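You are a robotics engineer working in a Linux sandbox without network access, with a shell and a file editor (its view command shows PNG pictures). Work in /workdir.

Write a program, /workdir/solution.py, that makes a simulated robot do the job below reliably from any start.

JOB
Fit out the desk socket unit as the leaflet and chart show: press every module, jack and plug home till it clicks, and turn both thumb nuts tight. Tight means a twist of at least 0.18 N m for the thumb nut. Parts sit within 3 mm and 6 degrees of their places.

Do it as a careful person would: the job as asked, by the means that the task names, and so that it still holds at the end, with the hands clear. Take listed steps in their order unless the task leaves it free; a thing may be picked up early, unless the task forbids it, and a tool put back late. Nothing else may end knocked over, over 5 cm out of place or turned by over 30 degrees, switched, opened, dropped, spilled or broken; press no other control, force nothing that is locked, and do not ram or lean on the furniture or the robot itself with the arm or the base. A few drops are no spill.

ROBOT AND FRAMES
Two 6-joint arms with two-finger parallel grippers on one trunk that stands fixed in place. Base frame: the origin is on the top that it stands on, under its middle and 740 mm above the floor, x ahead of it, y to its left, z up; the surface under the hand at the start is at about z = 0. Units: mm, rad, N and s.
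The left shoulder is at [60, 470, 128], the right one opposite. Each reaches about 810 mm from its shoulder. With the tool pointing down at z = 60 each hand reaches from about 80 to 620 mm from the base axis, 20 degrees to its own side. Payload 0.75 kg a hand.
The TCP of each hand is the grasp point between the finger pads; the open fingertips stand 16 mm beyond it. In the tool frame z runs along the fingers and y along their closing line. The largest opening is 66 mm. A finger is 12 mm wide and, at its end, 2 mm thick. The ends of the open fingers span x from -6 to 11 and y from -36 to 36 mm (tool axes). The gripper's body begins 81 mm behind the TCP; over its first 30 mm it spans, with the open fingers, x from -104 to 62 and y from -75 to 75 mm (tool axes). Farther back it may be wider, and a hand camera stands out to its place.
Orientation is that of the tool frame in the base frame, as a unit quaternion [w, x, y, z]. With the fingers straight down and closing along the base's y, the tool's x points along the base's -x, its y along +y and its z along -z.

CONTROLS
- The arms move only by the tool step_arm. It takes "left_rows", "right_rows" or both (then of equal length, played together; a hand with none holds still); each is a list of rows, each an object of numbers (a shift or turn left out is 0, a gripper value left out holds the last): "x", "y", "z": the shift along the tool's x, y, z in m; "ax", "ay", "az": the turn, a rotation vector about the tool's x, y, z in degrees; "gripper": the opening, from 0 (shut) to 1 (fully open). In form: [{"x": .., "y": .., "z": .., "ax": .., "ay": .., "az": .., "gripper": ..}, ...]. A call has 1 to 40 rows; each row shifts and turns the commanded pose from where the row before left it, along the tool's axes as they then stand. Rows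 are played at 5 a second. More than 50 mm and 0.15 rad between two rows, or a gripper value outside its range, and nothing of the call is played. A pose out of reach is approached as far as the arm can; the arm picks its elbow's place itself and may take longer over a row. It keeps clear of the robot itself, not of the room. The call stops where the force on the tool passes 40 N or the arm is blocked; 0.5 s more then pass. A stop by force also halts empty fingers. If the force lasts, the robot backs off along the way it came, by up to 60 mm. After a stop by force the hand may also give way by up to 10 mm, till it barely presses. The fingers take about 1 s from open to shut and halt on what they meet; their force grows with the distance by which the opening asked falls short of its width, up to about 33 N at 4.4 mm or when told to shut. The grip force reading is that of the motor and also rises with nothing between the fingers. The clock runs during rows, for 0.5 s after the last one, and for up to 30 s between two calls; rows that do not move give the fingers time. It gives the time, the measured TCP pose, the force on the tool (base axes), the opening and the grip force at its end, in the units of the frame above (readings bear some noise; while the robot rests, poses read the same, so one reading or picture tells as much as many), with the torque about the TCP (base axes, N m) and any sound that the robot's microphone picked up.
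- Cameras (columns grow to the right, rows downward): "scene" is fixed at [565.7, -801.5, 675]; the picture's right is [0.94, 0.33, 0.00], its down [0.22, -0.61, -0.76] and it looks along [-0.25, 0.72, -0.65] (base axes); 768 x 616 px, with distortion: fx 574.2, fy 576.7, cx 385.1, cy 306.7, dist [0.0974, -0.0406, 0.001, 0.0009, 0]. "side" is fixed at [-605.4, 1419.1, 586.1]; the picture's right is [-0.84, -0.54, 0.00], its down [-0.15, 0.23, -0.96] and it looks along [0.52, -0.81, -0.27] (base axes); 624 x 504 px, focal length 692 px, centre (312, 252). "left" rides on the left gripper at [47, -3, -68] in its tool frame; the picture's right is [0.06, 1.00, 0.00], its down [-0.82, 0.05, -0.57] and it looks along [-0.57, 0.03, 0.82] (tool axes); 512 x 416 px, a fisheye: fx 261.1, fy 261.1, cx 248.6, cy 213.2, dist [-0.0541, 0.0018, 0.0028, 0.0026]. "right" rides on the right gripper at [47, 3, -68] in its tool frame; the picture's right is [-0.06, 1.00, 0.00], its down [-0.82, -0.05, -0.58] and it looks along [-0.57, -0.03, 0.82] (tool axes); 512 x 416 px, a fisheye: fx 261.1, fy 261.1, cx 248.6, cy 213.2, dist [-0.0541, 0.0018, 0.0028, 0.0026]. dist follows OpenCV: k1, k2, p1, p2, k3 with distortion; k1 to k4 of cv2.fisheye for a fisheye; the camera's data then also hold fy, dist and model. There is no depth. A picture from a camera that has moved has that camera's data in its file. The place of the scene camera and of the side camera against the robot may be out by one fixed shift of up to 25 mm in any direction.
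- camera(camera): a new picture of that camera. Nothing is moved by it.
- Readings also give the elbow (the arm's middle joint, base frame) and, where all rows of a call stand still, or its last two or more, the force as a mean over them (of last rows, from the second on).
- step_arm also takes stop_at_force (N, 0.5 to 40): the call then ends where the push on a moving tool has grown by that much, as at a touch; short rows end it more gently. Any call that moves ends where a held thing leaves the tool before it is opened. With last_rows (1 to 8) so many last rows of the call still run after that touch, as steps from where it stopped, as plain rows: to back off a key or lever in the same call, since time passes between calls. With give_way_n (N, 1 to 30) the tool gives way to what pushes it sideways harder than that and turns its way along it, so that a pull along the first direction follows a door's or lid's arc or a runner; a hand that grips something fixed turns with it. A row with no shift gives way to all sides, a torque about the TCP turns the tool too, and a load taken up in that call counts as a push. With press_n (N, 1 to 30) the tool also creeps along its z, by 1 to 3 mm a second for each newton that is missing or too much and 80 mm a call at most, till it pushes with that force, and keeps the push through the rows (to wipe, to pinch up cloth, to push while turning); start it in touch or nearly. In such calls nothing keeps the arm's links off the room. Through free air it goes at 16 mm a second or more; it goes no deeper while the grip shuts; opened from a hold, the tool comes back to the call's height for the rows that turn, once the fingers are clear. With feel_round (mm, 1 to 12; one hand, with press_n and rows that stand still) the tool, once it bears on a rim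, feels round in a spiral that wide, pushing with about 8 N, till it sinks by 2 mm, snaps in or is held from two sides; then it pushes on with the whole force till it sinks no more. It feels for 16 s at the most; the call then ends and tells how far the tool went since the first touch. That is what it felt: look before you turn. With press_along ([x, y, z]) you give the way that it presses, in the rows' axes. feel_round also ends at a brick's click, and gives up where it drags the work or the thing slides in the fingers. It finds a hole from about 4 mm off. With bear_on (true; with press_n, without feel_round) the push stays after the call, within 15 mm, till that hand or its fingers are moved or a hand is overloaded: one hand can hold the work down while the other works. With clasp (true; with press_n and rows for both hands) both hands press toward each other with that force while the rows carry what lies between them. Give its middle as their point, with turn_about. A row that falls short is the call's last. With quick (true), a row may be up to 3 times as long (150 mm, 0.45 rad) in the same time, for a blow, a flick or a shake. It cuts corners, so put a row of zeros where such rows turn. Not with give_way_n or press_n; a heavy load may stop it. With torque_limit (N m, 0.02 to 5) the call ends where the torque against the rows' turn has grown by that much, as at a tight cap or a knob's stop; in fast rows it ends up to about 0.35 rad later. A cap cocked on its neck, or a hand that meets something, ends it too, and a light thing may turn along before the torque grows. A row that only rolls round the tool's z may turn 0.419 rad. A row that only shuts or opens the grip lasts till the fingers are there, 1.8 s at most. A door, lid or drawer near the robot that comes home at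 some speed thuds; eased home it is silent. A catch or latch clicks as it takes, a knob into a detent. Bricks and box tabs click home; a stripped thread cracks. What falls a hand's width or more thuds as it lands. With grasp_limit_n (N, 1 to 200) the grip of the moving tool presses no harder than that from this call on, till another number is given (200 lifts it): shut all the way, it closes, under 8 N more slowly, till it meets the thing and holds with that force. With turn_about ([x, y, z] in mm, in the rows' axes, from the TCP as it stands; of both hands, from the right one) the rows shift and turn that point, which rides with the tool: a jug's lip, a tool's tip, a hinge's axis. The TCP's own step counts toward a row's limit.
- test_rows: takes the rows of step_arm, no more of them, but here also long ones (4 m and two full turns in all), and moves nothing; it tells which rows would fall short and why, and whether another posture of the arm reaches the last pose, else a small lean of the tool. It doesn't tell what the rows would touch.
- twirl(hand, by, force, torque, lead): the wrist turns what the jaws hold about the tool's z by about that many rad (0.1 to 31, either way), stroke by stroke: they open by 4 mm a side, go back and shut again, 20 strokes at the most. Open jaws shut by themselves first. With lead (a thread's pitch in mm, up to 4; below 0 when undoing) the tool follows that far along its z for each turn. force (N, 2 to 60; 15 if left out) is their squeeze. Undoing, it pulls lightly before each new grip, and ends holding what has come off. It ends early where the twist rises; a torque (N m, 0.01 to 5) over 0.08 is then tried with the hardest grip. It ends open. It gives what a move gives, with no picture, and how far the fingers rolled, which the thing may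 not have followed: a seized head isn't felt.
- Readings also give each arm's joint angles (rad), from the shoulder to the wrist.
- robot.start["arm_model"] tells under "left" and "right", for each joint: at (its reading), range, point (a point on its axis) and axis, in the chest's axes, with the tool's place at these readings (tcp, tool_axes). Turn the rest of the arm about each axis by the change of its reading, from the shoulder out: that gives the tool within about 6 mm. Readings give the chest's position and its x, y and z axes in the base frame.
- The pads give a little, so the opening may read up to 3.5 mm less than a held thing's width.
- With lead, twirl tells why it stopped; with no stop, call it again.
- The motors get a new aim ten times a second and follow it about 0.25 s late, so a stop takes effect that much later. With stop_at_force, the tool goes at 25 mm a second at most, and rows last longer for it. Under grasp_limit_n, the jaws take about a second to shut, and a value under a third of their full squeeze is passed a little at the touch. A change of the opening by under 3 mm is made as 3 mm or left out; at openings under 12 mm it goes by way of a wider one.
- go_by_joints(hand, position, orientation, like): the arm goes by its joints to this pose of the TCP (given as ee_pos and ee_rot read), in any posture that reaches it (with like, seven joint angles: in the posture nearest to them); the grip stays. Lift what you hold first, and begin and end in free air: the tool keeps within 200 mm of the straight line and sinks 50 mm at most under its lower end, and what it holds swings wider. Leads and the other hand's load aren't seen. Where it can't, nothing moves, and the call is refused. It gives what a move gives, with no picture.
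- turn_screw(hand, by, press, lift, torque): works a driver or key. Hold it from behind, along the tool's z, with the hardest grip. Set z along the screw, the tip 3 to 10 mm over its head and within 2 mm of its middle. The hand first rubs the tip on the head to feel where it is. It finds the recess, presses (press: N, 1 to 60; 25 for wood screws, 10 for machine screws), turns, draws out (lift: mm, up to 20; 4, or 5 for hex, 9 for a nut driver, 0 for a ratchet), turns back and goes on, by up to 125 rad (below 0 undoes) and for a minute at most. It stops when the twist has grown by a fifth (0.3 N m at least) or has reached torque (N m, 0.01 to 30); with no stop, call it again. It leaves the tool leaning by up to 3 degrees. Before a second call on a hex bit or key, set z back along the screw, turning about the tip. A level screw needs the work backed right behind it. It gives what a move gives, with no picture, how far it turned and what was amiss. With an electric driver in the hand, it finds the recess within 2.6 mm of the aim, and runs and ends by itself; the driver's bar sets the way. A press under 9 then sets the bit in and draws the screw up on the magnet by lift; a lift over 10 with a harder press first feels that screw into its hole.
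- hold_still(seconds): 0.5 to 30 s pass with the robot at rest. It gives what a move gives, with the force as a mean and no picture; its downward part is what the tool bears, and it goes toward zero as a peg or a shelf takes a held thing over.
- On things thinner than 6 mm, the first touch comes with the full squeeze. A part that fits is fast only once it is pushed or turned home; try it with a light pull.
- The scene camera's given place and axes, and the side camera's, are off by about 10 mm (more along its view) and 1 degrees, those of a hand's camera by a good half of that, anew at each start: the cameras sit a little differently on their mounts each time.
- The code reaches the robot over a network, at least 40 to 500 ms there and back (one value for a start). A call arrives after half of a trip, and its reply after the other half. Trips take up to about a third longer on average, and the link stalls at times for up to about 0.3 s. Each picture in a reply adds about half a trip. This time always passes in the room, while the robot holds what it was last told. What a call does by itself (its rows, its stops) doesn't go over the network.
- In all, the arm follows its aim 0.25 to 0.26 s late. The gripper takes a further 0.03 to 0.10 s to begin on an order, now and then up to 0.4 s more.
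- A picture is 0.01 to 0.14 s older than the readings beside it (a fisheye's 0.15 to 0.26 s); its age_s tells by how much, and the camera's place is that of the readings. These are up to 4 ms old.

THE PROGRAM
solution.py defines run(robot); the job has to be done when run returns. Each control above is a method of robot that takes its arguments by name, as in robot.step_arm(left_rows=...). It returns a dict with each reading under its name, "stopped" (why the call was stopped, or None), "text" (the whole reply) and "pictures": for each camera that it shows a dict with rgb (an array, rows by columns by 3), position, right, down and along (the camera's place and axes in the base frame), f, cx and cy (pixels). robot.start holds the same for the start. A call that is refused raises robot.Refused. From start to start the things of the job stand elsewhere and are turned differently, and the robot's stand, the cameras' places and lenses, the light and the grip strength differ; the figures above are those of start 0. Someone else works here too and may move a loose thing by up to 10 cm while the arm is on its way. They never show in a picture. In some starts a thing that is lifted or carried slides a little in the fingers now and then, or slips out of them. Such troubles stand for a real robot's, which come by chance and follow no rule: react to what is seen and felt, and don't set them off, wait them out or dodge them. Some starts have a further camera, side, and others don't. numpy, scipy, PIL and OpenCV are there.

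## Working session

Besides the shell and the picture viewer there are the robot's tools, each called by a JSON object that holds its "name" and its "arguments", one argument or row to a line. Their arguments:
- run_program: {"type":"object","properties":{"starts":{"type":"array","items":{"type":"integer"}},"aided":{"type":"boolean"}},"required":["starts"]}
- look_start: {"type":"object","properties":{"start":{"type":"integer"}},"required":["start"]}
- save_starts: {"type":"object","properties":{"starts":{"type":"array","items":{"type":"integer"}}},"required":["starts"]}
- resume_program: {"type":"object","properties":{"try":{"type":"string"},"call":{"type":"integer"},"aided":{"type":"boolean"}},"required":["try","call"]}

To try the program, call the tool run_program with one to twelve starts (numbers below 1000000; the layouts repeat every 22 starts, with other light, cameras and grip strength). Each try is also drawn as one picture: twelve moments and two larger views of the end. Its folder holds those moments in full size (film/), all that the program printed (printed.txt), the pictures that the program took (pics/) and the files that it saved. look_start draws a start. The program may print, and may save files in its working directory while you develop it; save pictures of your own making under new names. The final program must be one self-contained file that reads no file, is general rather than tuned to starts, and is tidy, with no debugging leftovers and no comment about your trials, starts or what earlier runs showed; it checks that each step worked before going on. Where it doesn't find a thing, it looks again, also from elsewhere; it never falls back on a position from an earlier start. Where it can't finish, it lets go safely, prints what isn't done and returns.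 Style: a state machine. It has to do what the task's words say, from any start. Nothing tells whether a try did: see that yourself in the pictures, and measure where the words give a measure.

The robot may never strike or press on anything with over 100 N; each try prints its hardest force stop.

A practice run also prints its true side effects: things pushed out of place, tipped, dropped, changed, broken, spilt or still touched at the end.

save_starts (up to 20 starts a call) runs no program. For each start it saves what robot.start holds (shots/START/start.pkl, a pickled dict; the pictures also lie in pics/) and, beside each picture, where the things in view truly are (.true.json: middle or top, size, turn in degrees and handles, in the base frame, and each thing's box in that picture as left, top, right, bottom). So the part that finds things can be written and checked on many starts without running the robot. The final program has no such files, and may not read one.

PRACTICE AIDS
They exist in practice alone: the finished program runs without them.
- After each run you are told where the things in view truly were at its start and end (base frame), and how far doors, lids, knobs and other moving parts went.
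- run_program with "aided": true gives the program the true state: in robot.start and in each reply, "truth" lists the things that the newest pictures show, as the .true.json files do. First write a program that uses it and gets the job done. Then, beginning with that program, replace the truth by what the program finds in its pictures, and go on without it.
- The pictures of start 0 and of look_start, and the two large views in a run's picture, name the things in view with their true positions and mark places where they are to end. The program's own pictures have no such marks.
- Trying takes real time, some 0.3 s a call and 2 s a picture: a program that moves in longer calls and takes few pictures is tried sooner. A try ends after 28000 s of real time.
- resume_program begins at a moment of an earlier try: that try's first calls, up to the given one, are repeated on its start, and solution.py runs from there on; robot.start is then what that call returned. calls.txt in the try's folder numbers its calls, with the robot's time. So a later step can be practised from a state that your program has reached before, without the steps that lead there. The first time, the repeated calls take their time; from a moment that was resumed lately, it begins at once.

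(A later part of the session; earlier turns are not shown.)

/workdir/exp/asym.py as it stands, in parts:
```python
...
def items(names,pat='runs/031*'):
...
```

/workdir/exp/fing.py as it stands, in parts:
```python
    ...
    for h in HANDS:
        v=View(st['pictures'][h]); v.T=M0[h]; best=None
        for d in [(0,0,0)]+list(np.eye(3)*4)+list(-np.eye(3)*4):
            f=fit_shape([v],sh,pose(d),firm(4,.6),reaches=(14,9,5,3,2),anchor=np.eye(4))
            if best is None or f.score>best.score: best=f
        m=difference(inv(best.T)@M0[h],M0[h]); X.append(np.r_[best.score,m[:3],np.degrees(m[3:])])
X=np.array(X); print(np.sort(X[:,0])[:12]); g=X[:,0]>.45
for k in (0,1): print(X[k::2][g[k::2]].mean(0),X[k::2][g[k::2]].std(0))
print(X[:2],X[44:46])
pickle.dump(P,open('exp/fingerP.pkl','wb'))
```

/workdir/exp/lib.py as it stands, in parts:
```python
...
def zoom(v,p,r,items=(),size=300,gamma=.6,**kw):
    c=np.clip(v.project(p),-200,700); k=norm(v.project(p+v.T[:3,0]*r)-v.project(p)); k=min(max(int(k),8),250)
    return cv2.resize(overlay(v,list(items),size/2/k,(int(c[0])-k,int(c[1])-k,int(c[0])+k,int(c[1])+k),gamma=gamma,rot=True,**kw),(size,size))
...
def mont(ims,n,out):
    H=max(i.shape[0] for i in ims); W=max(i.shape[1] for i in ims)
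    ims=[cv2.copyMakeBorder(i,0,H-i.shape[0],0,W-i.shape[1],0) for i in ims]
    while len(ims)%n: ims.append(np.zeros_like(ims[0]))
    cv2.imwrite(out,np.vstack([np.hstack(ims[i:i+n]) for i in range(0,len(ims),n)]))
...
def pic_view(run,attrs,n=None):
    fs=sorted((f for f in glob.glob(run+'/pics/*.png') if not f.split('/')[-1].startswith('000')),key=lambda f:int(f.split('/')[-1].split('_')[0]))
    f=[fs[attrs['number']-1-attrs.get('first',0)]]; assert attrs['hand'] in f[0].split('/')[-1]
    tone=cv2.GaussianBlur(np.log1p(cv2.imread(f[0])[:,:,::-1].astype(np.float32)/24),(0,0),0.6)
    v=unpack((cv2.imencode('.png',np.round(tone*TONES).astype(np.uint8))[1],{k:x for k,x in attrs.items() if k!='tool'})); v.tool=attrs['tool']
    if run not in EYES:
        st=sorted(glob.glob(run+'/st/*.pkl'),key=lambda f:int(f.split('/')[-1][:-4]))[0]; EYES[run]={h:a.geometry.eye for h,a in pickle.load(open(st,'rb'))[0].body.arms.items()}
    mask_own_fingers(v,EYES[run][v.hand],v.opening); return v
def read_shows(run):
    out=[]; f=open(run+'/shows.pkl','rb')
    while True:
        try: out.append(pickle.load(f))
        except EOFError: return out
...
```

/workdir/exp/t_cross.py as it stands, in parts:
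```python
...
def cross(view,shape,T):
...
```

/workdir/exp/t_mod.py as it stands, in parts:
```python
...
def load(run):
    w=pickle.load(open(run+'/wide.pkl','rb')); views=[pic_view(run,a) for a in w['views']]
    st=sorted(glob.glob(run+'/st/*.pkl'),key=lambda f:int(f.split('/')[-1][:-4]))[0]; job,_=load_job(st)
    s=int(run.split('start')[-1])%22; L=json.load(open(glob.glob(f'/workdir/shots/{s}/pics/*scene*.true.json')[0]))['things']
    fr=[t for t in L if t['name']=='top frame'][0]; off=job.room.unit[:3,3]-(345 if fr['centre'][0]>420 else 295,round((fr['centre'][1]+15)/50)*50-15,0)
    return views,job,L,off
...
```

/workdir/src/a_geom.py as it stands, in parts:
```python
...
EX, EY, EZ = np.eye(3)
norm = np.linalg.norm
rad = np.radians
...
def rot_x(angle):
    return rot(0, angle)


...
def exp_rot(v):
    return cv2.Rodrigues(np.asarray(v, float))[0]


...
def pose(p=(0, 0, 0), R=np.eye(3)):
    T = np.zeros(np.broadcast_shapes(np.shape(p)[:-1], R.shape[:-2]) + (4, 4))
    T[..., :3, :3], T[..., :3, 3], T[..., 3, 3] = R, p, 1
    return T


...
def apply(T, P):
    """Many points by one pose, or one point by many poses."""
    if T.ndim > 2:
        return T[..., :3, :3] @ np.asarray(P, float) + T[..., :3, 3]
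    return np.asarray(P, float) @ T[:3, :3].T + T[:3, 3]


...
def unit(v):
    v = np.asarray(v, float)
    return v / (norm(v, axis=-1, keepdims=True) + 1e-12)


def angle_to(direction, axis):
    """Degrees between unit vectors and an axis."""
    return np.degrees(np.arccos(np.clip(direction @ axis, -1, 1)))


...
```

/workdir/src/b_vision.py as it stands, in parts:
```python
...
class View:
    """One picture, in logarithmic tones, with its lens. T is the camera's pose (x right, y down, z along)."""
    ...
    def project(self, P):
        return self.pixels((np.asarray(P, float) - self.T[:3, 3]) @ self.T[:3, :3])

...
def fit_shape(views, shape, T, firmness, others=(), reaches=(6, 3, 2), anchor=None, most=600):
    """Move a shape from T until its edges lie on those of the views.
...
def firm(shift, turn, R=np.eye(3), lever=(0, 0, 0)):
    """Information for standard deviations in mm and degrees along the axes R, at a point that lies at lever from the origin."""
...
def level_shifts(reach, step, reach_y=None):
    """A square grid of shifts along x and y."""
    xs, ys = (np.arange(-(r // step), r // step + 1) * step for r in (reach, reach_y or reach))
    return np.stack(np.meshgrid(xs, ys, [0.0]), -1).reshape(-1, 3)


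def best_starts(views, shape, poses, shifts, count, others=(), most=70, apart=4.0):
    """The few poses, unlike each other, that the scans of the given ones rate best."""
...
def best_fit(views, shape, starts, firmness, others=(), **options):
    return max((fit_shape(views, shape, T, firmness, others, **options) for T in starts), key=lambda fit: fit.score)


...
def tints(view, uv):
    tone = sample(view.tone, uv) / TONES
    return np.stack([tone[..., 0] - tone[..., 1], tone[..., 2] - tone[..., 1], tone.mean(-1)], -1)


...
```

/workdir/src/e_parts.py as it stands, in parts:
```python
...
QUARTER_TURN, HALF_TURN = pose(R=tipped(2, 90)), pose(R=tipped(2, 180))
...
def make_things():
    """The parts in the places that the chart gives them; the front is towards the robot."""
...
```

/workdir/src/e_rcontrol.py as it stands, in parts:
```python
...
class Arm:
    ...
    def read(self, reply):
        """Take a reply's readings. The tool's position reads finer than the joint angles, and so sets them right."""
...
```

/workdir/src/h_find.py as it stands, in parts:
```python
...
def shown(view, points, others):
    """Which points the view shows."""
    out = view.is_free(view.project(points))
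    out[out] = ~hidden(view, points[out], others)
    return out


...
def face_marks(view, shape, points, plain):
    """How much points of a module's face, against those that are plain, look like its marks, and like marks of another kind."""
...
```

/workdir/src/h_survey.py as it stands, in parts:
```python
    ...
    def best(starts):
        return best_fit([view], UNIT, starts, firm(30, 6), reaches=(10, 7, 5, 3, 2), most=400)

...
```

```bash
cd /workdir && sed -n 366,476p src/k_job.py | grep -v "^\s*log(\|^\s*show("; sed -n 120,225p src/h_survey.py | grep -v "^\s*log(\|^\s*show("; sed -n 146,171p src/h_find.py; sed -n 84,92p src/f_room.py; grep -n "^class Blocks" -A22 src/*.py | cut -d- -f3-; grep -n "^def clearance" -A22 src/*.py | cut -d- -f3-
```

```text
        return self.body.sight_place(view, mouth, [(thing.shape, view.tool @ self.arm.grasp)], None if self.plan.aside else thing.host) @ seat

    def is_in(self, arm, seat, felt):
        """Whether the held thing has clicked, or else has entered its hole both by the height felt and as seen. Sets its pose if so."""
        body, thing, height = self.body, self.thing, 0.0
        if not self.listen():
            view, arm.leeway = body.look(arm), LEEWAY
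            body.sight_load(arm, view)
            held, others = view.tool @ arm.seeming_grasp, self.room.shapes()
            in_hand = merit_of([view], thing, held, others)
            off = difference(held, self.sight_hole(view, seat))
            in_hole = fit_in_hole([view], thing, seat, thing.heights, others)
            if norm(off[:2]) > 3 or norm(off[3:5]) > rad(10):
                off[2] = np.inf
            seen = (in_hole.T - seat)[2, 3]
            trusted = in_hole.merit > max(in_hand - 0.02, 0.68) or (in_hole.merit > CREDIBLE and abs(seen - felt) < 4 and seen < off[2])
            height = seen if trusted else off[2]
            if max(height, felt - 1) > thing.kind.depth - np.clip(0.33 * thing.kind.depth, 3, 9):
                return False
        thing.pose, thing.merit, thing.entered, thing.presses = lifted(seat, max(height, 0)), SURE, not self.plan.aside, 0
        thing.evicted = False
        return True

    def insert(self):
        """Bring the thing over its hole as the camera sees both, and feel it in."""
        body, arm, thing, (seat, opening) = self.body, self.arm, self.thing, self.detail
        depth, self.attempt, thing.offered = thing.kind.depth, (arm.hand, seat @ inv(arm.grasp)), True
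        inward, gentle = unit((shoulder(arm.hand) - seat[:3, 3]) * (1, 1, 0)), thing.on_trial or thing.kind is NUT or self.plan.aside
        body.park(body.other(arm))
        body.travel(arm, lifted(seat, depth + 38) @ inv(arm.grasp))
        for _ in range(3):
            body.slide(arm, lifted(seat, depth + 14) @ inv(arm.grasp))
            view = body.look(arm)
            if not body.sight_load(arm, view):
                body.withdraw(arm, 25, EZ)
                return State.CHECK_HOLD
            found, offset = self.sight_hole(view, seat), OFFSETS[thing.misses % len(OFFSETS)] @ np.array([inward, np.cross(EZ, inward)])
            body.hover(arm, shifted(found, EZ * (depth + 2.5) + offset) @ inv(arm.grasp), arm.grasp[:3, 3], 0.9)
            self.feel(arm, 6 if gentle else 8)
            if not (gentle or self.listen()) and (arm.tool @ arm.grasp - found)[2, 3] < depth - 1.5:
                self.feel(arm, 20)
            height = (arm.tool @ arm.grasp - found)[2, 3]
            if self.is_in(arm, seat, height):
                self.let_go({arm: opening}, 30, 25 * self.plan.aside)
                return State.CHOOSE if self.plan.aside else State.INSPECT
            thing.misses += 1
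            body.withdraw(arm, max(20, depth + 22 - height), EZ)
            if arm.doubt > arm.leeway or height > depth + 3:
                break
        thing.fruitless += 1
        raise Trouble("it does not go in")

    def inspect(self):
        """A part is home when it has clicked and is seen to sit low."""
        thing = self.thing
        seat = self.room.seat_near(thing, thing.pose)
        view = self.body.look(self.arm)
        merit, _ = self.body.sight_seated(view, thing)
        if crosswise(view, thing, thing.pose):
            thing.pose, thing.turns, thing.entered = thing.pose @ QUARTER_TURN, 2, False
        elif self.listen() and ((thing.pose - seat)[2, 3] < 1.8 or thing.presses > 0):
            thing.pose, thing.home = seat, True
            if thing.host:
                thing.host.proven = True
        elif merit < 0.56 and not thing.clicked:
            thing.lose(seat[:3, 3])
        elif thing.presses > 2:
            thing.entered, thing.evicted = False, thing.kind is MODULE
        self.body.withdraw(self.arm, 25, EZ)
        return State.CHOOSE

    def come_over(self, point, width, turns):
        """Bring the best placed hand, upright, over a point of the thing in its seat. Returns its pose there, as it sees it."""
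        body, thing, options = self.body, self.thing, []
        tools = np.array([tool_at(apply(thing.pose, point), self.room.unit[:3, :3] @ rot_z(rad(turn)) @ EY, -EZ) for turn in turns])
        gaps = clearance(gripper_hulls(width), tools, self.room.blocks([thing]), 8)
        for arm in self.arms:
            q = arm.geometry.rough_joints(tools)
            costs = strain(q) + strain(arm.geometry.rough_joints(lifted(tools, 30))) + crowding(gaps)
            costs += 0.1 * np.nan_to_num(np.abs(q - arm.q)).sum(1)
            options.append((costs.min(), arm, tools[costs.argmin()]))
        cost, self.arm, goal = min(options, key=lambda option: option[0])
        if not np.isfinite(cost):
            raise Trouble("no hand gets there")
        body.park(body.other(self.arm))
        body.travel(self.arm, lifted(goal, 30), width)
        merit, error = body.sight_seated(body.look(self.arm), thing)
        if merit < 0.56 and not thing.clicked:
            thing.lose(thing.middle)
            raise Trouble("it is not in its seat")
        return error @ tool_at(apply(thing.pose, point), goal[:3, 1], -EZ)

    def press(self):
        """Press a part home with the fingertips."""
        thing = self.thing
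        thing.presses += 1
        top = EZ * (42 if thing.kind is MODULE else thing.shape.hi[2])
        goal = self.come_over(top, thing.kind.straddle, (0, 180) if thing.kind.straddle else (0, 90, 180, 270))
        self.body.slide(self.arm, lifted(goal, 1), 5)
        clicked, thing.clicked = thing.clicked, False
        self.push(self.arm, apply(goal, TIP), PRESSES[:2] if clicked else PRESSES)
        thing.clicked = self.listen() or clicked
        self.body.withdraw(self.arm, 30)
        self.body.grip({self.arm: 50})
        return State.INSPECT

    def gauge(self):
        while True:
            if len(views) > 1:
                find_things(views, things, room, False, hints)
            things = [t for t in things if t.merit < SURE]
            fresh = [t for t in things if t.pose is not None and all(norm(t.middle - point) > 15 for point in neared)]
            things = [t for t in things if t in fresh or t.merit < CREDIBLE]
            if fresh:
                neared.append(fresh[0].middle)
                for _ in range(2):
                    views += self.glance(neared[-1], 135, views[-1:], 0.7)
            elif things and sights:
                point, distance, slant_cost = sights.pop(0)
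                views += self.glance(point, distance, views[-30:], slant_cost)
            else:
                return

    def seek_frame(self, frame):
        views = []
        for y in (200, 60, -60, -200):
            views += self.glance(apply(self.room.unit, (FRAME_X / 2, y, 25)), 230, views)
        find_frame(views, frame, self.room, (0, STAND_TOP, HOUSING_TOP, 50, STUD_TOP), 120, 20)

    def sight_frame(self, view, frame, T, end, reach, pitch=0):
        """Fit the frame to a close view of one of its ends, which is within a reach (mm) of T's; it may hang from it by a pitch (degrees)."""
        others, point = self.room.shapes([frame]), apply(T, end)
        poses = [pose(point, exp_rot(T[:3, 0] * rad(turn))) @ pose(-point) @ T for turn in range(-pitch, pitch + 1)]
        shifts = (level_shifts(reach, 1)[:, None] + np.outer(np.arange(-(reach // 2), reach // 2 + 1), 2 * EZ)).reshape(-1, 3)
        fits = [fit_shape([view], frame.shape, S, firm((1.5, 1.5, 0.7), 0.6, lever=S[:3, :3] @ end), others)
                for S in [T] + best_starts([view], frame.shape, poses, shifts, 4, others, 150, 2)]
        fit = max(fits, key=lambda f: f.score - 0.02 * abs((apply(f.T, end) - point)[2]))
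        return fit

    def sight_lying(self, view, thing, reach):
        """Set a thing's pose right by a close view. Returns how the arm misplaces things there, if the unit is near enough to tell."""
        others, local = self.room.shapes([thing]), apply(inv(self.room.unit), thing.middle)
        error = self.sight_place(view, local, []) if norm(UNIT.points - local, axis=1).min() < 45 else pose()
        fit = settle([view], thing, [thing.pose], others)
        for T in [thing.pose] + [thing.pose @ NUT.likeness] * (thing.kind is NUT and reach > SLID):
            poses = turned(T, thing.middle, np.arange(-2, 3) * reach / 1.5)
            rival = settle([view], thing, best_starts([view], thing.shape, poses, level_shifts(reach, 1.5), 2, others, 100, 2) or [T], others)
            fit = rival if rival.merit > fit.merit + 0.03 else fit
        if fit.merit > LIKELY or fit.score > 0.42:
            thing.pose = fit.T
        elif shown(view, apply(thing.pose, thing.shape.inner), others).mean() > 0.4:
            if thing.merit < SURE:
                thing.empty_places.append(thing.middle)
            thing.lose(thing.middle)
            raise Trouble("it is no longer there")
        return error

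    def fit_load(self, views, arm, give, others):
        """The fit of a held thing near where it is known to sit, with some give (mm, degrees), and the best of all the ways
        in which it may have slid or turned between the fingers."""
        thing, R, pad, T = arm.load, arm.tool[:3, :3], apply(arm.tool, PAD), arm.tool @ arm.known_grasp
        shape = thing.shape

        def fitted(start, shift, turn):
            fit = fit_shape(views, shape, start, firm(shift, turn, R, pad - start[:3, 3]), others, (4, 3, 2), most=300)
            astray = box_distance(apply(inv(fit.T), pad + 2 * R[:, 2]) - shape.middle, (shape.hi - shape.lo) / 2)
            merit = np.mean([merit_of([view], thing, fit.T, others, 0) for view in views])
            fit.merit = merit + 0.3 * (fit.score - merit) * (len(views) > 1) - 0.03 * astray
            return fit

        near = best = fitted(T, *give)
        for turns, reach, count, twist, margin in SLIPS:
            bases, shifts = [T] + [best.T] * (best is not near and twist > 1), level_shifts(reach, 1.5)[:, (0, 2, 1)] @ R.T
            poses = [pose(pad, exp_rot(R @ rad(turn))) @ pose(-pad) @ base for base in bases for turn in turns]
            starts = best_starts(views, shape, poses, shifts, count, others, 100, 2)
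            rival = max((fitted(start, (1.3, give[0][1] + twist / 5, 1.3), (twist, 3, twist)) for start in starts), key=lambda fit: fit.merit)
            best = rival if rival.merit > best.merit + margin else best
            if best.score > 0.55:
                break
        return near, best

    def sight_load(self, arm, view):
        """Set right how a held thing sits in the fingers, by the hand's own view. Returns False if it seems to have slid.

        That view tells little along its own line, so it may only raise a doubt."""
        near, best = self.fit_load([view], arm, ((0.8, 0.35, 0.5), (0.7, 1, 0.7)), self.room.shapes())
        if near.score > 0.4 and crosswise(view, arm.load, near.T):
            arm.hold(arm.load, arm.known_grasp @ QUARTER_TURN, arm.held_width)
            return False
        arm.doubt = (best.merit - near.merit) * (arm.load.shape.apart(best.T, near.T) > SLID) + max(0.3 - near.score, 0)
        arm.grasp = inv(view.tool) @ near.T
        arm.seeming_grasp = inv(view.tool) @ (best if arm.doubt > arm.leeway else near).T
        return arm.doubt <= arm.leeway

    def sight_load_sidelong(self, arm, side):
        """Learn anew how a held thing sits in the fingers, by a view from the other hand together with its own."""
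        own, fingers = self.look(arm), solid_shape(gripper_boxes(arm.width)[:-len(BODY_BOXES)])
        _, best = self.fit_load([side, own], arm, ((1.5, 0.8, 1.5), (0.7, 2, 0.7)), [(fingers, arm.tool)])
        if best.score > 0.3 and arm.load.shape.apart(best.T, arm.tool @ arm.known_grasp) > 0.7 * SLID:
            grasp = inv(arm.tool) @ best.T
            arm.hold(arm.load, shifted(grasp, EY * apply(arm.known_grasp @ inv(grasp), PAD)[1]), arm.held_width)
        self.sight_load(arm, own)
        arm.leeway = max(arm.leeway, arm.doubt + 0.03)

    def sight_place(self, view, point, others, host=None):
        merits.append(0.5 * own.score + 0.5 * min(inside.mean() / 0.6, 1) - 0.25 * (outside * view.is_free(ring)).mean())
        weights.append(own.seen)
        if shape.faces and face_weight:
            faces.append(face_error(view, shape, own.T, others))
    errors, counts = np.transpose(faces)
    return np.average(merits, weights=weights) - face_weight * np.average(errors, weights=counts)


def settle(views, thing, starts, others):
    """Fit a thing from several starts, as it rests there or, where several views clearly tell so, as leaning or propped up.

    Sets the fit's merit."""
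    fits, shape, reaches = [], thing.shape, (6, 4, 2.5)
    for start in starts:
        lever, lowest = start[:3, :3] @ shape.middle, apply(start, shape.corners)[:, 2].min()
        fit = level = fit_shape(views, shape, start, firm((5, 5, 0.3), (0.5, 0.5, 10), lever=lever), others, reaches, most=200)
        if len(views) > 1:
            free = fit_shape(views, shape, level.T, firm(4, 9, lever=lever), others, reaches, start, most=200)
            if (free.score > level.score + 0.04 and (angle_to(free.T[2, :3], start[2, :3]) > 4 or lowest > 3)
                    and apply(free.T, shape.corners)[:, 2].min() > min(lowest - 1.5, 2.5)):
                fit = free
        fit.merit = merit_of(views, thing, fit.T, others) - 0.02 * (fit is not level)
        fits.append(fit)
    return max(fits, key=lambda fit: fit.merit)




TRUNK = [(solid_shape(np.concatenate([round_boxes(53, 0, 48), round_boxes(35, 48, 108)])), pose()),
         (solid_shape(round_boxes(30, 0, 600)), pose((0, 0, 90), rot_y(rad(-18))))]
TRUNK += [(solid_shape(np.concatenate([round_boxes(107, 0, 10), round_boxes(73, 10, 85), round_boxes(58, 85, 160),
                                       [[(-200, -55, 0), (-70, 55, 75)]]])), pose(shoulder(hand) * (1, 1, 0))) for hand in HANDS]
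KEEP_OUT = [(round_boxes(88, 60, 170), pose(shoulder(hand) * (1, 1, 0)), 0) for hand in HANDS]
TABLE = np.array([(-410, -585), (260, 585)])
BEYOND_TABLE = np.array([[(-100, 590, 0), (400, 700, 30)], [(-100, 700, 0), (400, 900, 320)], [(-400, -900, 0), (400, -720, 120)],
src/f_room.py:21:class Blocks:
    """Boxes that stand in the way, from a list of (boxes, pose, margin)."""

    def __init__(self, groups):
        self.back = np.concatenate([inv(T @ pose(boxes.mean(1))) for boxes, T, _ in groups])
        self.half = np.concatenate([(boxes[:, 1] - boxes[:, 0]) / 2 for boxes, _, _ in groups])
        self.margins = np.concatenate([np.broadcast_to(margin, len(boxes)) for boxes, _, margin in groups])


def box_distance(local, half):
    return norm(np.maximum(np.abs(local) - half, 0), axis=-1)


def clearance(hulls, poses, blocks, enough):
    """For each pose of the hulls, the least gap to the blocks (negative when they overlap), up to enough."""
    out = np.full(len(poses), float(enough))
    for first in range(0, len(poses), 40):
        T = poses[first:first + 40]
        centres = hulls.centres @ T[:, :3, :3].transpose(0, 2, 1) + T[:, None, :3, 3]
        middle = centres.mean((0, 1))
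        span = (norm(centres - middle, axis=2) + hulls.radii).max()
        near = np.flatnonzero(box_distance(apply(blocks.back, middle), blocks.half) - blocks.margins < span + enough)
        local = (centres @ blocks.back[near, :3, :3].reshape(-1, 3).T).reshape(centres.shape[:2] + (-1, 3)) + blocks.back[near, :3, 3]
src/f_room.py:34:def clearance(hulls, poses, blocks, enough):
    """For each pose of the hulls, the least gap to the blocks (negative when they overlap), up to enough."""
    out = np.full(len(poses), float(enough))
    for first in range(0, len(poses), 40):
        T = poses[first:first + 40]
        centres = hulls.centres @ T[:, :3, :3].transpose(0, 2, 1) + T[:, None, :3, 3]
        middle = centres.mean((0, 1))
        span = (norm(centres - middle, axis=2) + hulls.radii).max()
        near = np.flatnonzero(box_distance(apply(blocks.back, middle), blocks.half) - blocks.margins < span + enough)
        local = (centres @ blocks.back[near, :3, :3].reshape(-1, 3).T).reshape(centres.shape[:2] + (-1, 3)) + blocks.back[near, :3, 3]
        n, p, b = np.nonzero(box_distance(local, blocks.half[near]) - blocks.margins[near] - hulls.radii[:, None] < enough)
        b = near[b]
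        M = blocks.back[b] @ T[n]
        R = M[:, :3, :3].transpose(0, 2, 1)
        across = np.cross((hulls.edges[p] @ R)[:, :, None], np.eye(3)).reshape(-1, 9, 3)
        axes = np.concatenate([np.broadcast_to(np.eye(3), R.shape), hulls.normals[p] @ R, unit(across + 1e-6)], 1)
        along = (hulls.corners[p] @ R + M[:, None, :3, 3]) @ axes.transpose(0, 2, 1)
        gaps = (np.maximum(along.min(1), -along.max(1)) - (np.abs(axes) @ blocks.half[b][:, :, None])[..., 0]).max(1)
        np.minimum.at(out, first + n, gaps - hulls.margins[p] - blocks.margins[b])
    return out


def gripper_hulls(*widths, body_margin=5, trail=0):
```

```bash
cd /workdir; cat exp/tcross.py; sed -n 1,60p exp/replay.py; ls runs | grep -v "^04[35]" | tr '\n' ' ' | tail -c 1500; echo; grep -n "def shown" -A22 src/*.py | cut -d- -f3-; cat runs/045_start126/printed.txt | cut -c1-100 | head -14
```

```text
import sys; sys.path.insert(0,'exp')
from lib import *
def stat(view,thing,T,radius=17):
    marked, grid = thing.shape.faces[0][2], level_shifts(17, 1)
    grid = grid[norm(grid, axis=1) < radius]
    points = apply(T, grid + EZ * marked[0, 2])
    seen = shown(view, points, [])
    marks = face_marks(view, thing.shape, points, norm(grid, axis=1) > 14)[0] * seen
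    if seen.mean() < 0.8 or marks.sum() < 20: return None
    return np.cov(grid.T, aweights=marks).diagonal() @ (1, -1, 0) / (marked.var(0) @ (1, -1, 0))
TH={t.name:t for t in make_things()}; rows=[]
for r in sorted(glob.glob('runs/03[589]_start*')+glob.glob('runs/044*'))[int(sys.argv[1])::2]:
    if not os.path.exists(r+'/shows.pkl') or not os.path.isdir(r+'/st'): continue
    for s in read_shows(r):
        t=TH[s['name']]
        if t.kind is not MODULE or t.turns==4 or s['tag'] not in('load','seated','offered') or s['T'] is None: continue
        T=s['T']; a=angle_to(unit(s['view']['T'][:3,3]-apply(T,EZ*42)),T[:3,2])
        if a>70 or (a<42 and s['tag']!='offered'): continue
        try: v=pic_view(r,s['view'])
        except Exception as e: continue
        rows.append((r[5:],s['n'],s['tag'],t.name,a,stat(v,t,T),stat(v,t,T@QUARTER_TURN)))
pickle.dump(rows,open(f'v/cross{sys.argv[1]}.pkl','wb'))
# register raw pictures of a clean run with the calibration of a dev run on the same start
from exp.lib import *
import json
def replay_views(job,run,ids):
    out=[]
    for i in ids:
        f=glob.glob(f'runs/{run}/pics/{i:03d}_*.png')[0]; d=json.load(open(f[:-4]+'.json')); d['rgb']=cv2.imread(f)[:,:,::-1]
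        v=View(d); v.hand='left' if 'left' in f else 'right'; g=job.body.arms[v.hand].geometry
        u,_,vt=np.linalg.svd(v.T[:3,:3]); v.T[:3,:3]=u@vt
        v.q=backward(v.hand,v.T@inv(g.given_mount)); v.number=1000+i; v.opening=66; v.unmasked=v.free.copy(); v.limbs=[]
        v.table=job.room.table_tints.get(v.hand); out.append(job.body.registered(v))
    return out
003_start0 004_start0 004_start10 005_start0 005_start22 006_start0 007_start0 007_start1 008_start0 009_start0 009_start1 009_start10 027_start0 028_start0 028_start3 028_start8 029_start0 030_start0 031_start0 031_start10 031_start11 031_start2 031_start3 031_start4 031_start6 031_start7 031_start8 031_start9 032_start4 033_start1 033_start5 034_start1 034_start12 034_start13 034_start14 034_start15 034_start16 034_start17 034_start18 034_start19 034_start20 034_start21 034_start5 035_start44 035_start46 035_start47 035_start48 035_start50 035_start51 035_start52 035_start53 035_start54 035_start55 035_start61 035_start63 036_start54 037_start54 038_start66 038_start67 038_start71 038_start73 038_start78 038_start79 038_start80 038_start81 038_start82 038_start84 038_start86 038_start87 039_start83 039_start85 039_start89 039_start90 039_start91 039_start92 039_start94 039_start95 039_start96 039_start97 039_start98 039_start99 040_start89 041_start89 042_start100 042_start101 042_start102 042_start103 042_start104 042_start105 042_start106 042_start107 042_start108 042_start109 042_start110 042_start111 044_start112 044_start120 
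src/h_find.py:21:def shown(view, points, others):
    """Which points the view shows."""
    out = view.is_free(view.project(points))
    out[out] = ~hidden(view, points[out], others)
    return out


def read_table(view, room):
    """Note the table's tint in a view: all colours are told against it."""
    points = level_shifts(220, 12, 480) + (230, 0, 1)
    points = points[norm(points - view.T[:3, 3], axis=1) < 380]
    points = points[shown(view, points, room.shapes())]
    if len(points) > 40:
        room.table_tints[view.hand] = np.median(tints(view, view.project(points)), 0)
    view.table = room.table_tints[view.hand]


def good_views(views, point, others, count):
    """The nearest views that show a point, from unlike sides."""
    around = point + np.array([(0, 0, 0), (9, 0, 3), (-9, 0, 3), (0, 9, 3), (0, -9, 3)])
    costs = {}
    for view in views:
        if norm(view.T[:3, 3] - point) < 420:
258 s, insert blank module: it does not go in
307 s, approach blank module: it is no longer there
396 s, insert blank module: it does not go in
666 s, take white socket: a thing left the fingers
693 s, take white socket: a thing left the fingers
922 s, insert switch: a thing left the fingers
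1016 s, seek switch: a move was cut short: out of reach
1023 s, approach switch: a move was cut short: out of reach
1036 s, take switch: a move was cut short: out of reach
1043 s, approach switch: it is no longer there
1069 s, seek switch: a move was cut short: out of reach
1076 s, approach switch: a move was cut short: out of reach
1084 s, approach switch: a move was cut short: out of reach
1094 s, take switch: a move was cut short: out of reach
```

```bash
cd /workdir && cat exp/at.py | head -30; python - <<'E'
import json,glob,os,numpy as np
L=[l.split() for l in open('runs/045_start126/calls.txt')]
cams=[l for l in L if l[3]=='camera']
fs=sorted((f for f in glob.glob('runs/045_start126/pics/*.json') if not os.path.basename(f).startswith('000')),key=lambda f:int(os.path.basename(f).split('_')[0]))
for l,f in zip(cams,fs):
    t=float(l[1])
    if 690<t<1130:
        d=json.load(open(f)); print(os.path.basename(f)[:-5],t,np.round(d['position']),np.round(d['along'],2))
E
```

```text
# at.py RUN x,y,z radius t0 t1 count : crops round a point from raw pictures
from exp.lib import *
import json
run=sys.argv[1]; p=np.array(eval(sys.argv[2]),float); r=float(sys.argv[3]); a,b,n=float(sys.argv[4]),float(sys.argv[5]),int(sys.argv[6])
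L=[l.split() for l in open(f'runs/{run}/calls.txt')]
cam=[float(l[1]) for l in L if 'camera' in l]
fs=sorted((f for f in glob.glob(f'runs/{run}/pics/*.json') if not os.path.basename(f).startswith('000')),key=lambda f:int(os.path.basename(f).split('_')[0]))
c=[]
for f,t in zip(fs,cam):
    if a<t<b:
        d=json.load(open(f)); d['rgb']=np.zeros((416,512,3),np.uint8); v=View(d); uv=v.project(p); dist=norm(v.T[:3,3]-p)
        if norm(uv-v.centre)<215 and dist<330 and (uv[1]<215 or abs(uv[0]-250)<45) and 15<uv[1]<400: c.append((t,f))
pick=[c[i] for i in sorted(set(np.linspace(0,len(c)-1,n).astype(int)))]
ims=[]
for t,f in pick:
    d=json.load(open(f)); d['rgb']=cv2.imread(f[:-5]+'.png')[:,:,::-1]; v=View(d)
    ims.append(label(zoom(v,p,r,size=int(sys.argv[7]) if len(sys.argv)>7 else 200,gamma=.8),'%s %.0fs'%(os.path.basename(f)[:-5],t)))
print(len(c)); mont(ims,6 if len(sys.argv)<8 else 1200//int(sys.argv[7]),'v/a.png')
344_left 700.8 [268. 483. 210.] [-0.04  0.17 -0.98]
346_left 707.0 [244. 515. 152.] [ 0.22 -0.33 -0.92]
348_left 717.4 [330. 558. 162.] [-0.39 -0.06 -0.92]
350_left 723.7 [268. 516. 165.] [ 0.37  0.16 -0.91]
353_left 730.0 [244. 515. 155.] [ 0.55  0.25 -0.79]
356_left 732.9 [245. 515. 121.] [ 0.55  0.25 -0.8 ]
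361_left 740.9 [247. 516. 163.] [ 0.54  0.25 -0.8 ]
363_left 747.8 [362. 130. 100.] [-0.42 -0.82  0.4 ]
365_right 752.3 [262. -61. 235.] [ 0.53  0.79 -0.29]
368_right 755.4 [273. -40. 204.] [ 0.54  0.8  -0.28]
374_right 764.6 [279. -27. 189.] [ 0.54  0.79 -0.29]
380_right 776.5 [292.  48. 138.] [ 0.05  0.91 -0.41]
389_right 798.6 [293.  29. 111.] [ 0.07  0.95 -0.31]
392_right 807.1 [  65. -120.  188.] [-0.   -0.07 -1.  ]
395_right 810.1 [  62. -117.  153.] [ 0.01 -0.08 -1.  ]
400_right 816.4 [  52. -116.  197.] [ 0.   -0.07 -1.  ]
402_right 820.0 [ 117. -156.  186.] [-0.05 -0.09 -1.  ]
410_right 840.4 [ 175. -101.  138.] [-0.73 -0.57 -0.38]
413_right 843.5 [ 171. -103.  104.] [-0.73 -0.56 -0.39]
417_right 850.0 [ 164. -110.  149.] [-0.73 -0.56 -0.39]
419_right 854.0 [318. -46. 138.] [-0.92  0.09 -0.37]
429_left 876.1 [196. -42. 170.] [ 0.58  0.08 -0.81]
432_left 879.1 [199. -43. 134.] [ 0.58  0.08 -0.81]
436_left 885.7 [198. -42. 176.] [ 0.58  0.08 -0.81]
440_left 893.6 [293. 224. 172.] [ 0.05 -0.56 -0.82]
445_right 904.7 [288. -24. 230.] [ 0.53  0.55 -0.64]
446_left 904.9 [283. 125. 181.] [ 0.55 -0.53 -0.64]
451_left 918.8 [292. 222. 174.] [ 0.06 -0.55 -0.83]
457_left 928.4 [296. 177. 212.] [-0.05 -0.13 -0.99]
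459_left 934.6 [298. 178. 188.] [ 0.13  0.12 -0.98]
462_left 961.4 [332. 249. 172.] [-0.3  -0.54 -0.79]
464_left 968.5 [284. 156. 182.] [ 0.19  0.39 -0.9 ]
466_left 1000.9 [223. 308. 202.] [ 0.18 -0.05 -0.98]
477_left 1030.2 [113. 341. 177.] [ 0.04  0.19 -0.98]
485_left 1043.3 [137. 353. 178.] [-0.07  0.19 -0.98]
486_left 1044.5 [137. 353. 178.] [-0.07  0.19 -0.98]
491_left 1051.7 [135. 342. 203.] [ 0.03  0.19 -0.98]
493_left 1057.2 [ 93. 241. 200.] [ 0.07  0.42 -0.9 ]
508_left 1091.7 [117. 347. 177.] [ 0.02  0.2  -0.98]
515_left 1102.0 [136. 354. 179.] [-0.06  0.19 -0.98]
523_left 1115.9 [135. 354. 178.] [-0.06  0.19 -0.98]
```

```bash
cd /workdir && python - <<'E'
import pickle,numpy as np
rows=pickle.load(open('v/cross0.pkl','rb'))+pickle.load(open('v/cross1.pkl','rb'))
for tag in ('offered','load','seated'):
    for lo,hi in ((0,42),(42,50),(50,55),(55,60),(60,65),(65,70)):
        R=[r for r in rows if r[2]==tag and lo<=r[4]<hi]
        a=[r[5] for r in R if r[5] is not None]; b=[r[6] for r in R if r[6] is not None]
        if R: print(tag,lo,hi,len(R),'right: n',len(a),np.round(np.percentile(a,(0,10,50)),2) if a else '', 'wrong:',np.round(np.percentile(b,(10,50,90,100)),2) if b else '')
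E
python - <<'E'
import cv2,numpy as np,glob
ims=[]
for i in (363,365,368,374,380,389):
    f=glob.glob(f'/workdir/runs/045_start126/pics/{i:03d}_*.png')[0]; im=cv2.imread(f); im=cv2.resize(im,None,fx=.8,fy=.8); cv2.putText(im,str(i),(4,16),0,.6,(0,0,255),2); ims.append(im)
cv2.imwrite('/workdir/v/a.png',np.vstack([np.hstack(ims[:3]),np.hstack(ims[3:])]))
E
```

```text
offered 0 42 2 right: n 2 [-1.83 -1.54 -0.36] wrong: [-0.82  0.36  1.54  1.83]
load 42 50 49 right: n 49 [0.45 0.72 1.02] wrong: [-1.18 -1.02 -0.72 -0.45]
load 50 55 2 right: n 2 [0.72 0.72 0.73] wrong: [-0.73 -0.73 -0.72 -0.72]
load 55 60 5 right: n 5 [0.21 0.24 0.31] wrong: [-0.5  -0.31 -0.24 -0.21]
load 60 65 14 right: n 14 [0.04 0.12 0.72] wrong: [-2.46 -0.72 -0.12 -0.04]
seated 42 50 6 right: n 6 [0.71 0.92 1.17] wrong: [-1.18 -1.17 -0.92 -0.71]
seated 55 60 3 right: n 3 [0.16 0.17 0.2 ] wrong: [-0.21 -0.2  -0.17 -0.16]
```

View /workdir/v/a.png

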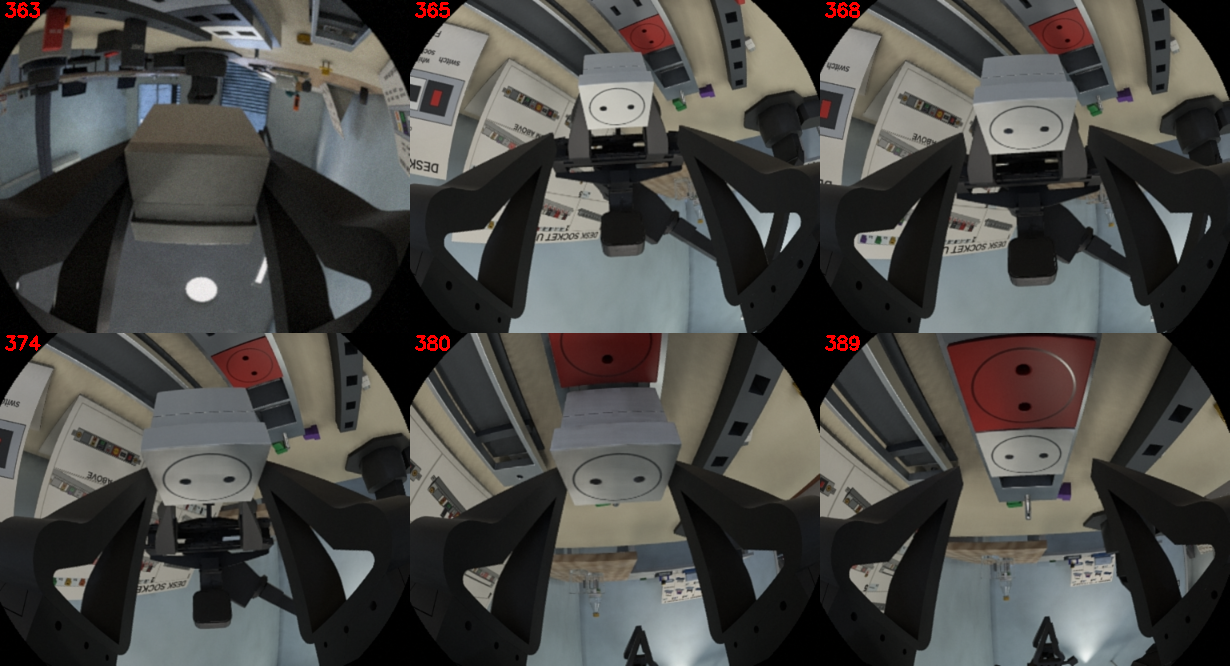

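```bash
cd /workdir && cat > exp/t126c.py <<'E'
from exp.lib import *
import json
rows=pickle.load(open('v/cross0.pkl','rb'))+pickle.load(open('v/cross1.pkl','rb'))
print([r for r in rows if r[2]=='offered'])
w=[t for t in make_things() if t.name=='white socket'][0]
def stat(view,thing,T,radius=17,dz=0):
    marked, grid = thing.shape.faces[0][2], level_shifts(17, 1)
    grid = grid[norm(grid, axis=1) < radius]
    points = apply(T, grid + EZ * (marked[0, 2]+dz))
    seen = shown(view, points, [])
    marks = face_marks(view, thing.shape, points, norm(grid, axis=1) > radius-3)[0] * seen
    if seen.mean() < 0.8 or marks.sum() < 20: return None
    return round(float(np.cov(grid.T, aweights=marks).diagonal() @ (1, -1, 0) / (marked.var(0) @ (1, -1, 0))),2),int(marks.sum())
print(w.shape.faces[0][2].min(0),w.shape.faces[0][2].max(0),w.shape.lo,w.shape.hi)
# corners of the face, picked in the montage (0.8 scale): far-left, far-right, near-right, near-left
C={365:(410,0,[(579,76),(653,77),(646,128),(588,128)]),368:(820,0,[(979,93),(1076,94),(1062,152),(992,153)]),
   374:(0,333,[(141,430),(270,431),(253,504),(160,505)]),380:(410,333,[(551,449),(682,445),(664,500),(572,505)])}
ims=[]
from scipy.optimize import least_squares
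for i,(ox,oy,px) in C.items():
    f=glob.glob(f'runs/045_start126/pics/{i:03d}_*.png')[0]; d=json.load(open(f[:-4]+'.json')); d['rgb']=cv2.imread(f)[:,:,::-1]
    v=View(d); v.hand='right'; v.number=i; v.limbs=[]; v.table=tints(v,np.array([[380.,120]]))[0]
    px=(np.array(px,float)-(ox,oy))/.8; h=w.shape.hi[0]
    P=np.array([(-h,h,42),(h,h,42),(h,-h,42),(-h,-h,42)])
    T0=v.T@pose((0,-40,110),rot_x(rad(180-20)))
    r=least_squares(lambda x:(v.project(apply(T0@pose(x[:3],exp_rot(x[3:])),P))-px).ravel(),np.r_[0,0,-42,0,0,0.])
    T=T0@pose(r.x[:3],exp_rot(r.x[3:]))
    fit=fit_shape([v],w.shape,T,firm(3,4),[],(4,3,2),most=300); T=fit.T
    print(i,'res %.1f'%np.abs(r.fun).max(),'score %.2f'%fit.score,'angle %.0f'%angle_to(unit(v.T[:3,3]-apply(T,EZ*42)),T[:3,2]),[(stat(v,w,T,R)) for R in (17,16,15)],stat(v,w,T@QUARTER_TURN))
    ims.append(zoom(v,apply(T,EZ*35),40,[(w.shape,T)],size=300))
mont(ims,4,'v/a.png')
E
python -m exp.t126c 2>&1 | tail -12; grep -n "def face_marks" -A16 src/h_find.py
```

```text
[('039_start89', 262, 'offered', 'white socket', np.float64(10.725621422797799), np.float64(1.1097089426635), np.float64(-1.1097089426634998)), ('039_start99', 324, 'offered', 'switch', np.float64(23.554067240503947), np.float64(-1.8345436175377225), np.float64(1.8345436175377232))]
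[ 0.  -9.6 42. ] [ 0.   9.6 42. ] [-23.4 -23.4   0. ] [23.4 23.4 42. ]
365 res 9.6 score 0.18 angle 24 [(-0.64, 46), (-0.73, 43), (-0.76, 40)] (0.64, 46)
368 res 17.4 score 0.18 angle 28 [(-0.46, 59), (-0.32, 51), (-0.18, 44)] (0.46, 59)
374 res 2.2 score 0.26 angle 48 [(-0.63, 72), (-0.48, 65), (-0.34, 57)] (0.63, 72)
380 res 31.8 score 0.15 angle 49 [(0.0, 63), (0.12, 53), (0.2, 47)] (-0.0, 63)
91:def face_marks(view, shape, points, plain):
92-    """How much points of a module's face, against those that are plain, look like its marks, and like marks of another kind."""
93-    tint = tints(view, view.project(points))
94-    off = tint - np.median(tint[plain], 0)
95-    red = np.clip((off[:, 0] - 0.2) / 0.15, 0, 1)
96-    dark = np.clip((-off[:, 2] - 0.25) / 0.15, 0, 1) * (1 - red)
97-    return (red, dark) if shape.rocker else (dark, red)
98-
99-
100-def crosswise(view, thing, T):
101-    """Whether a module shows its marks a quarter turn from the way that they would lie at T."""
102-    if thing.kind is not MODULE or thing.turns == 4 or angle_to(unit(view.T[:3, 3] - apply(T, EZ * 42)), T[:3, 2]) > 50:
103-        return False
104-    marked, grid = thing.shape.faces[0][2], level_shifts(17, 1)
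105-    grid = grid[norm(grid, axis=1) < 17]
106-    points = apply(T, grid + EZ * marked[0, 2])
107-    seen = shown(view, points, [])
```

```bash
cd /workdir && python - <<'E'
import re
s=open('exp/t126c.py').read()
s=s.replace("""    T0=v.T@pose((0,-40,110),rot_x(rad(180-20)))
    r=least_squares(lambda x:(v.project(apply(T0@pose(x[:3],exp_rot(x[3:])),P))-px).ravel(),np.r_[0,0,-42,0,0,0.])
    T=T0@pose(r.x[:3],exp_rot(r.x[3:]))
""","""    best=None
    for a in (-60,-30,0,30,60):
      for z in (70,120):
        T0=v.T@pose((0,-30,z),rot_x(rad(180+a)))@pose((0,0,-42))
        r=least_squares(lambda x:(v.project(apply(T0@pose(x[:3],exp_rot(x[3:]/50)),P))-px).ravel(),np.zeros(6))
        if best is None or r.cost<best[0].cost: best=(r,T0@pose(r.x[:3],exp_rot(r.x[3:]/50)))
    r,T=best
""").replace("mont(ims,4,'v/a.png')","""TH={t.name:t for t in make_things()}
for s in read_shows('runs/039_start99'):
    if s['n']==324 and s['tag']=='offered':
        v=pic_view('runs/039_start99',s['view']); ims.append(zoom(v,apply(s['T'],EZ*35),40,[(TH[s['name']].shape,s['T'])],size=240))
mont(ims,5,'v/a.png')""").replace("size=300","size=240")
open('exp/t126c.py','w').write(s)
E
python -m exp.t126c 2>&1 | tail -4
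```

```text
365 res 1.2 score 0.43 angle 41 [(-0.62, 46), (-0.57, 43), (-0.61, 41)] (0.62, 46)
368 res 1.5 score 0.21 angle 46 [(-0.18, 64), (-0.85, 44), (-1.3, 39)] (0.18, 64)
374 res 2.2 score 0.26 angle 48 [(-0.63, 72), (-0.48, 65), (-0.34, 57)] (0.63, 72)
380 res 3.5 score 0.53 angle 59 [(-1.13, 41), (-1.13, 41), (-1.13, 41)] (1.13, 41)
```

View /workdir/v/a.png

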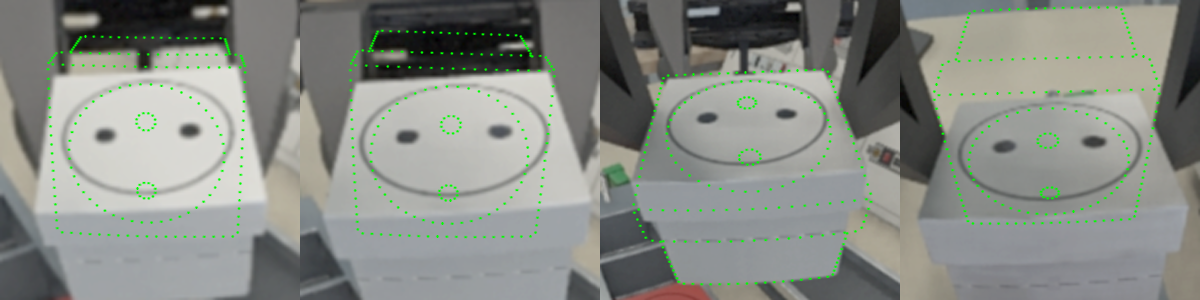

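```bash
cd /workdir && python - <<'E'
s=open('exp/t126c.py').read()
s=s.replace("""    fit=fit_shape([v],w.shape,T,firm(3,4),[],(4,3,2),most=300); T=fit.T
""","""    c=apply(T,EZ*42); line=unit(c-v.T[:3,3]); x=T[:3,0]
    poses=[]
    for a in range(-70,71,10):
        z=exp_rot(x*rad(a))@(-line); z=unit(z-x*(z@x)); R=np.stack([x,np.cross(z,x),z],1)
        for k in (-14,-7,0,7,14): poses.append(pose(c+k*line,R)@pose((0,0,-42)))
    shifts=level_shifts(8,2)@np.stack([x,np.cross(line,x),line])
    fit=best_fit([v],w.shape,best_starts([v],w.shape,poses,shifts,8,[],150,2),firm(6,8),[],reaches=(6,4,3,2),most=300); T=fit.T
""").replace("runs/039_start99","runs/039_start99").replace("s['n']==324 and s['tag']=='offered'","s['tag']=='offered' and s['name']=='switch' and len(ims)<5")
open('exp/t126c.py','w').write(s)
E
python -m exp.t126c 2>&1 | tail -4
```

```text
365 res 1.2 score 0.60 angle 47 [(-1.12, 39), (-1.12, 39), (-1.12, 39)] (1.12, 39)
368 res 1.5 score 0.58 angle 54 [(-1.1, 37), (-1.1, 37), (-1.1, 37)] (1.1, 37)
374 res 2.2 score 0.31 angle 60 [(-1.3, 54), (-1.32, 53), (-1.32, 52)] (1.3, 54)
380 res 3.5 score 0.53 angle 59 [(-1.14, 41), (-1.14, 41), (-1.14, 41)] (1.14, 41)
```

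View /workdir/v/a.png

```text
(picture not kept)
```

```bash
cd /workdir && python -m exp.t126c 2>&1 | grep -v "^3[678]" | tail -8 | cut -c1-200; grep -n "def mont" -A8 exp/lib.py
```

```text
  File "/workdir/exp/t126c.py", line 44, in <module>
    v=pic_view('runs/039_start99',s['view']); ims.append(zoom(v,apply(s['T'],EZ*35),40,[(TH[s['name']].shape,s['T'])],size=240))
  File "/workdir/exp/lib.py", line 60, in pic_view
    st=sorted(glob.glob(run+'/st/*.pkl'),key=lambda f:int(f.split('/')[-1][:-4]))[0]; EYES[run]={h:a.geometry.eye for h,a in pickle.load(open(st,'rb'))[0].body.arms.items()}
                                                                                                                             ~~~~~~~~~~~^^^^^^^^^^^^^^^
ModuleNotFoundError: No module named 'lib'
[('039_start89', 262, 'offered', 'white socket', np.float64(10.725621422797799), np.float64(1.1097089426635), np.float64(-1.1097089426634998)), ('039_start99', 324, 'offered', 'switch', np.float64(23.
[ 0.  -9.6 42. ] [ 0.   9.6 42. ] [-23.4 -23.4   0. ] [23.4 23.4 42. ]
28:def mont(ims,n,out):
29-    H=max(i.shape[0] for i in ims); W=max(i.shape[1] for i in ims)
30-    ims=[cv2.copyMakeBorder(i,0,H-i.shape[0],0,W-i.shape[1],0) for i in ims]
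31-    while len(ims)%n: ims.append(np.zeros_like(ims[0]))
32-    cv2.imwrite(out,np.vstack([np.hstack(ims[i:i+n]) for i in range(0,len(ims),n)]))
33-def extra(text): return ' | '.join(l for l in text.split('\n') if l.strip() and not re.match(r'(t:|stops so far|left_|right_|chest|(left|right) joints allow)',l))
34-def pack(v): return (cv2.imencode('.png',v.tone)[1],{k:x for k,x in v.__dict__.items() if k not in('tone','free','unmasked','maps')})
35-def unpack(e):
36-    v=View.__new__(View); v.__dict__.update(e[1]); v.tone=cv2.imdecode(e[0],1); v.maps=None
```

```bash
cd /workdir && sed -i '1s/.*/import sys; sys.path.insert(0,"exp")\nfrom lib import */' exp/t126c.py && python exp/t126c.py 2>&1 | tail -4 | cut -c1-200
```

```text
365 res 1.2 score 0.60 angle 47 [(-1.12, 39), (-1.12, 39), (-1.12, 39)] (1.12, 39)
368 res 1.5 score 0.58 angle 54 [(-1.1, 37), (-1.1, 37), (-1.1, 37)] (1.1, 37)
374 res 2.2 score 0.31 angle 60 [(-1.3, 54), (-1.32, 53), (-1.32, 52)] (1.3, 54)
380 res 3.5 score 0.53 angle 59 [(-1.14, 41), (-1.14, 41), (-1.14, 41)] (1.14, 41)
```

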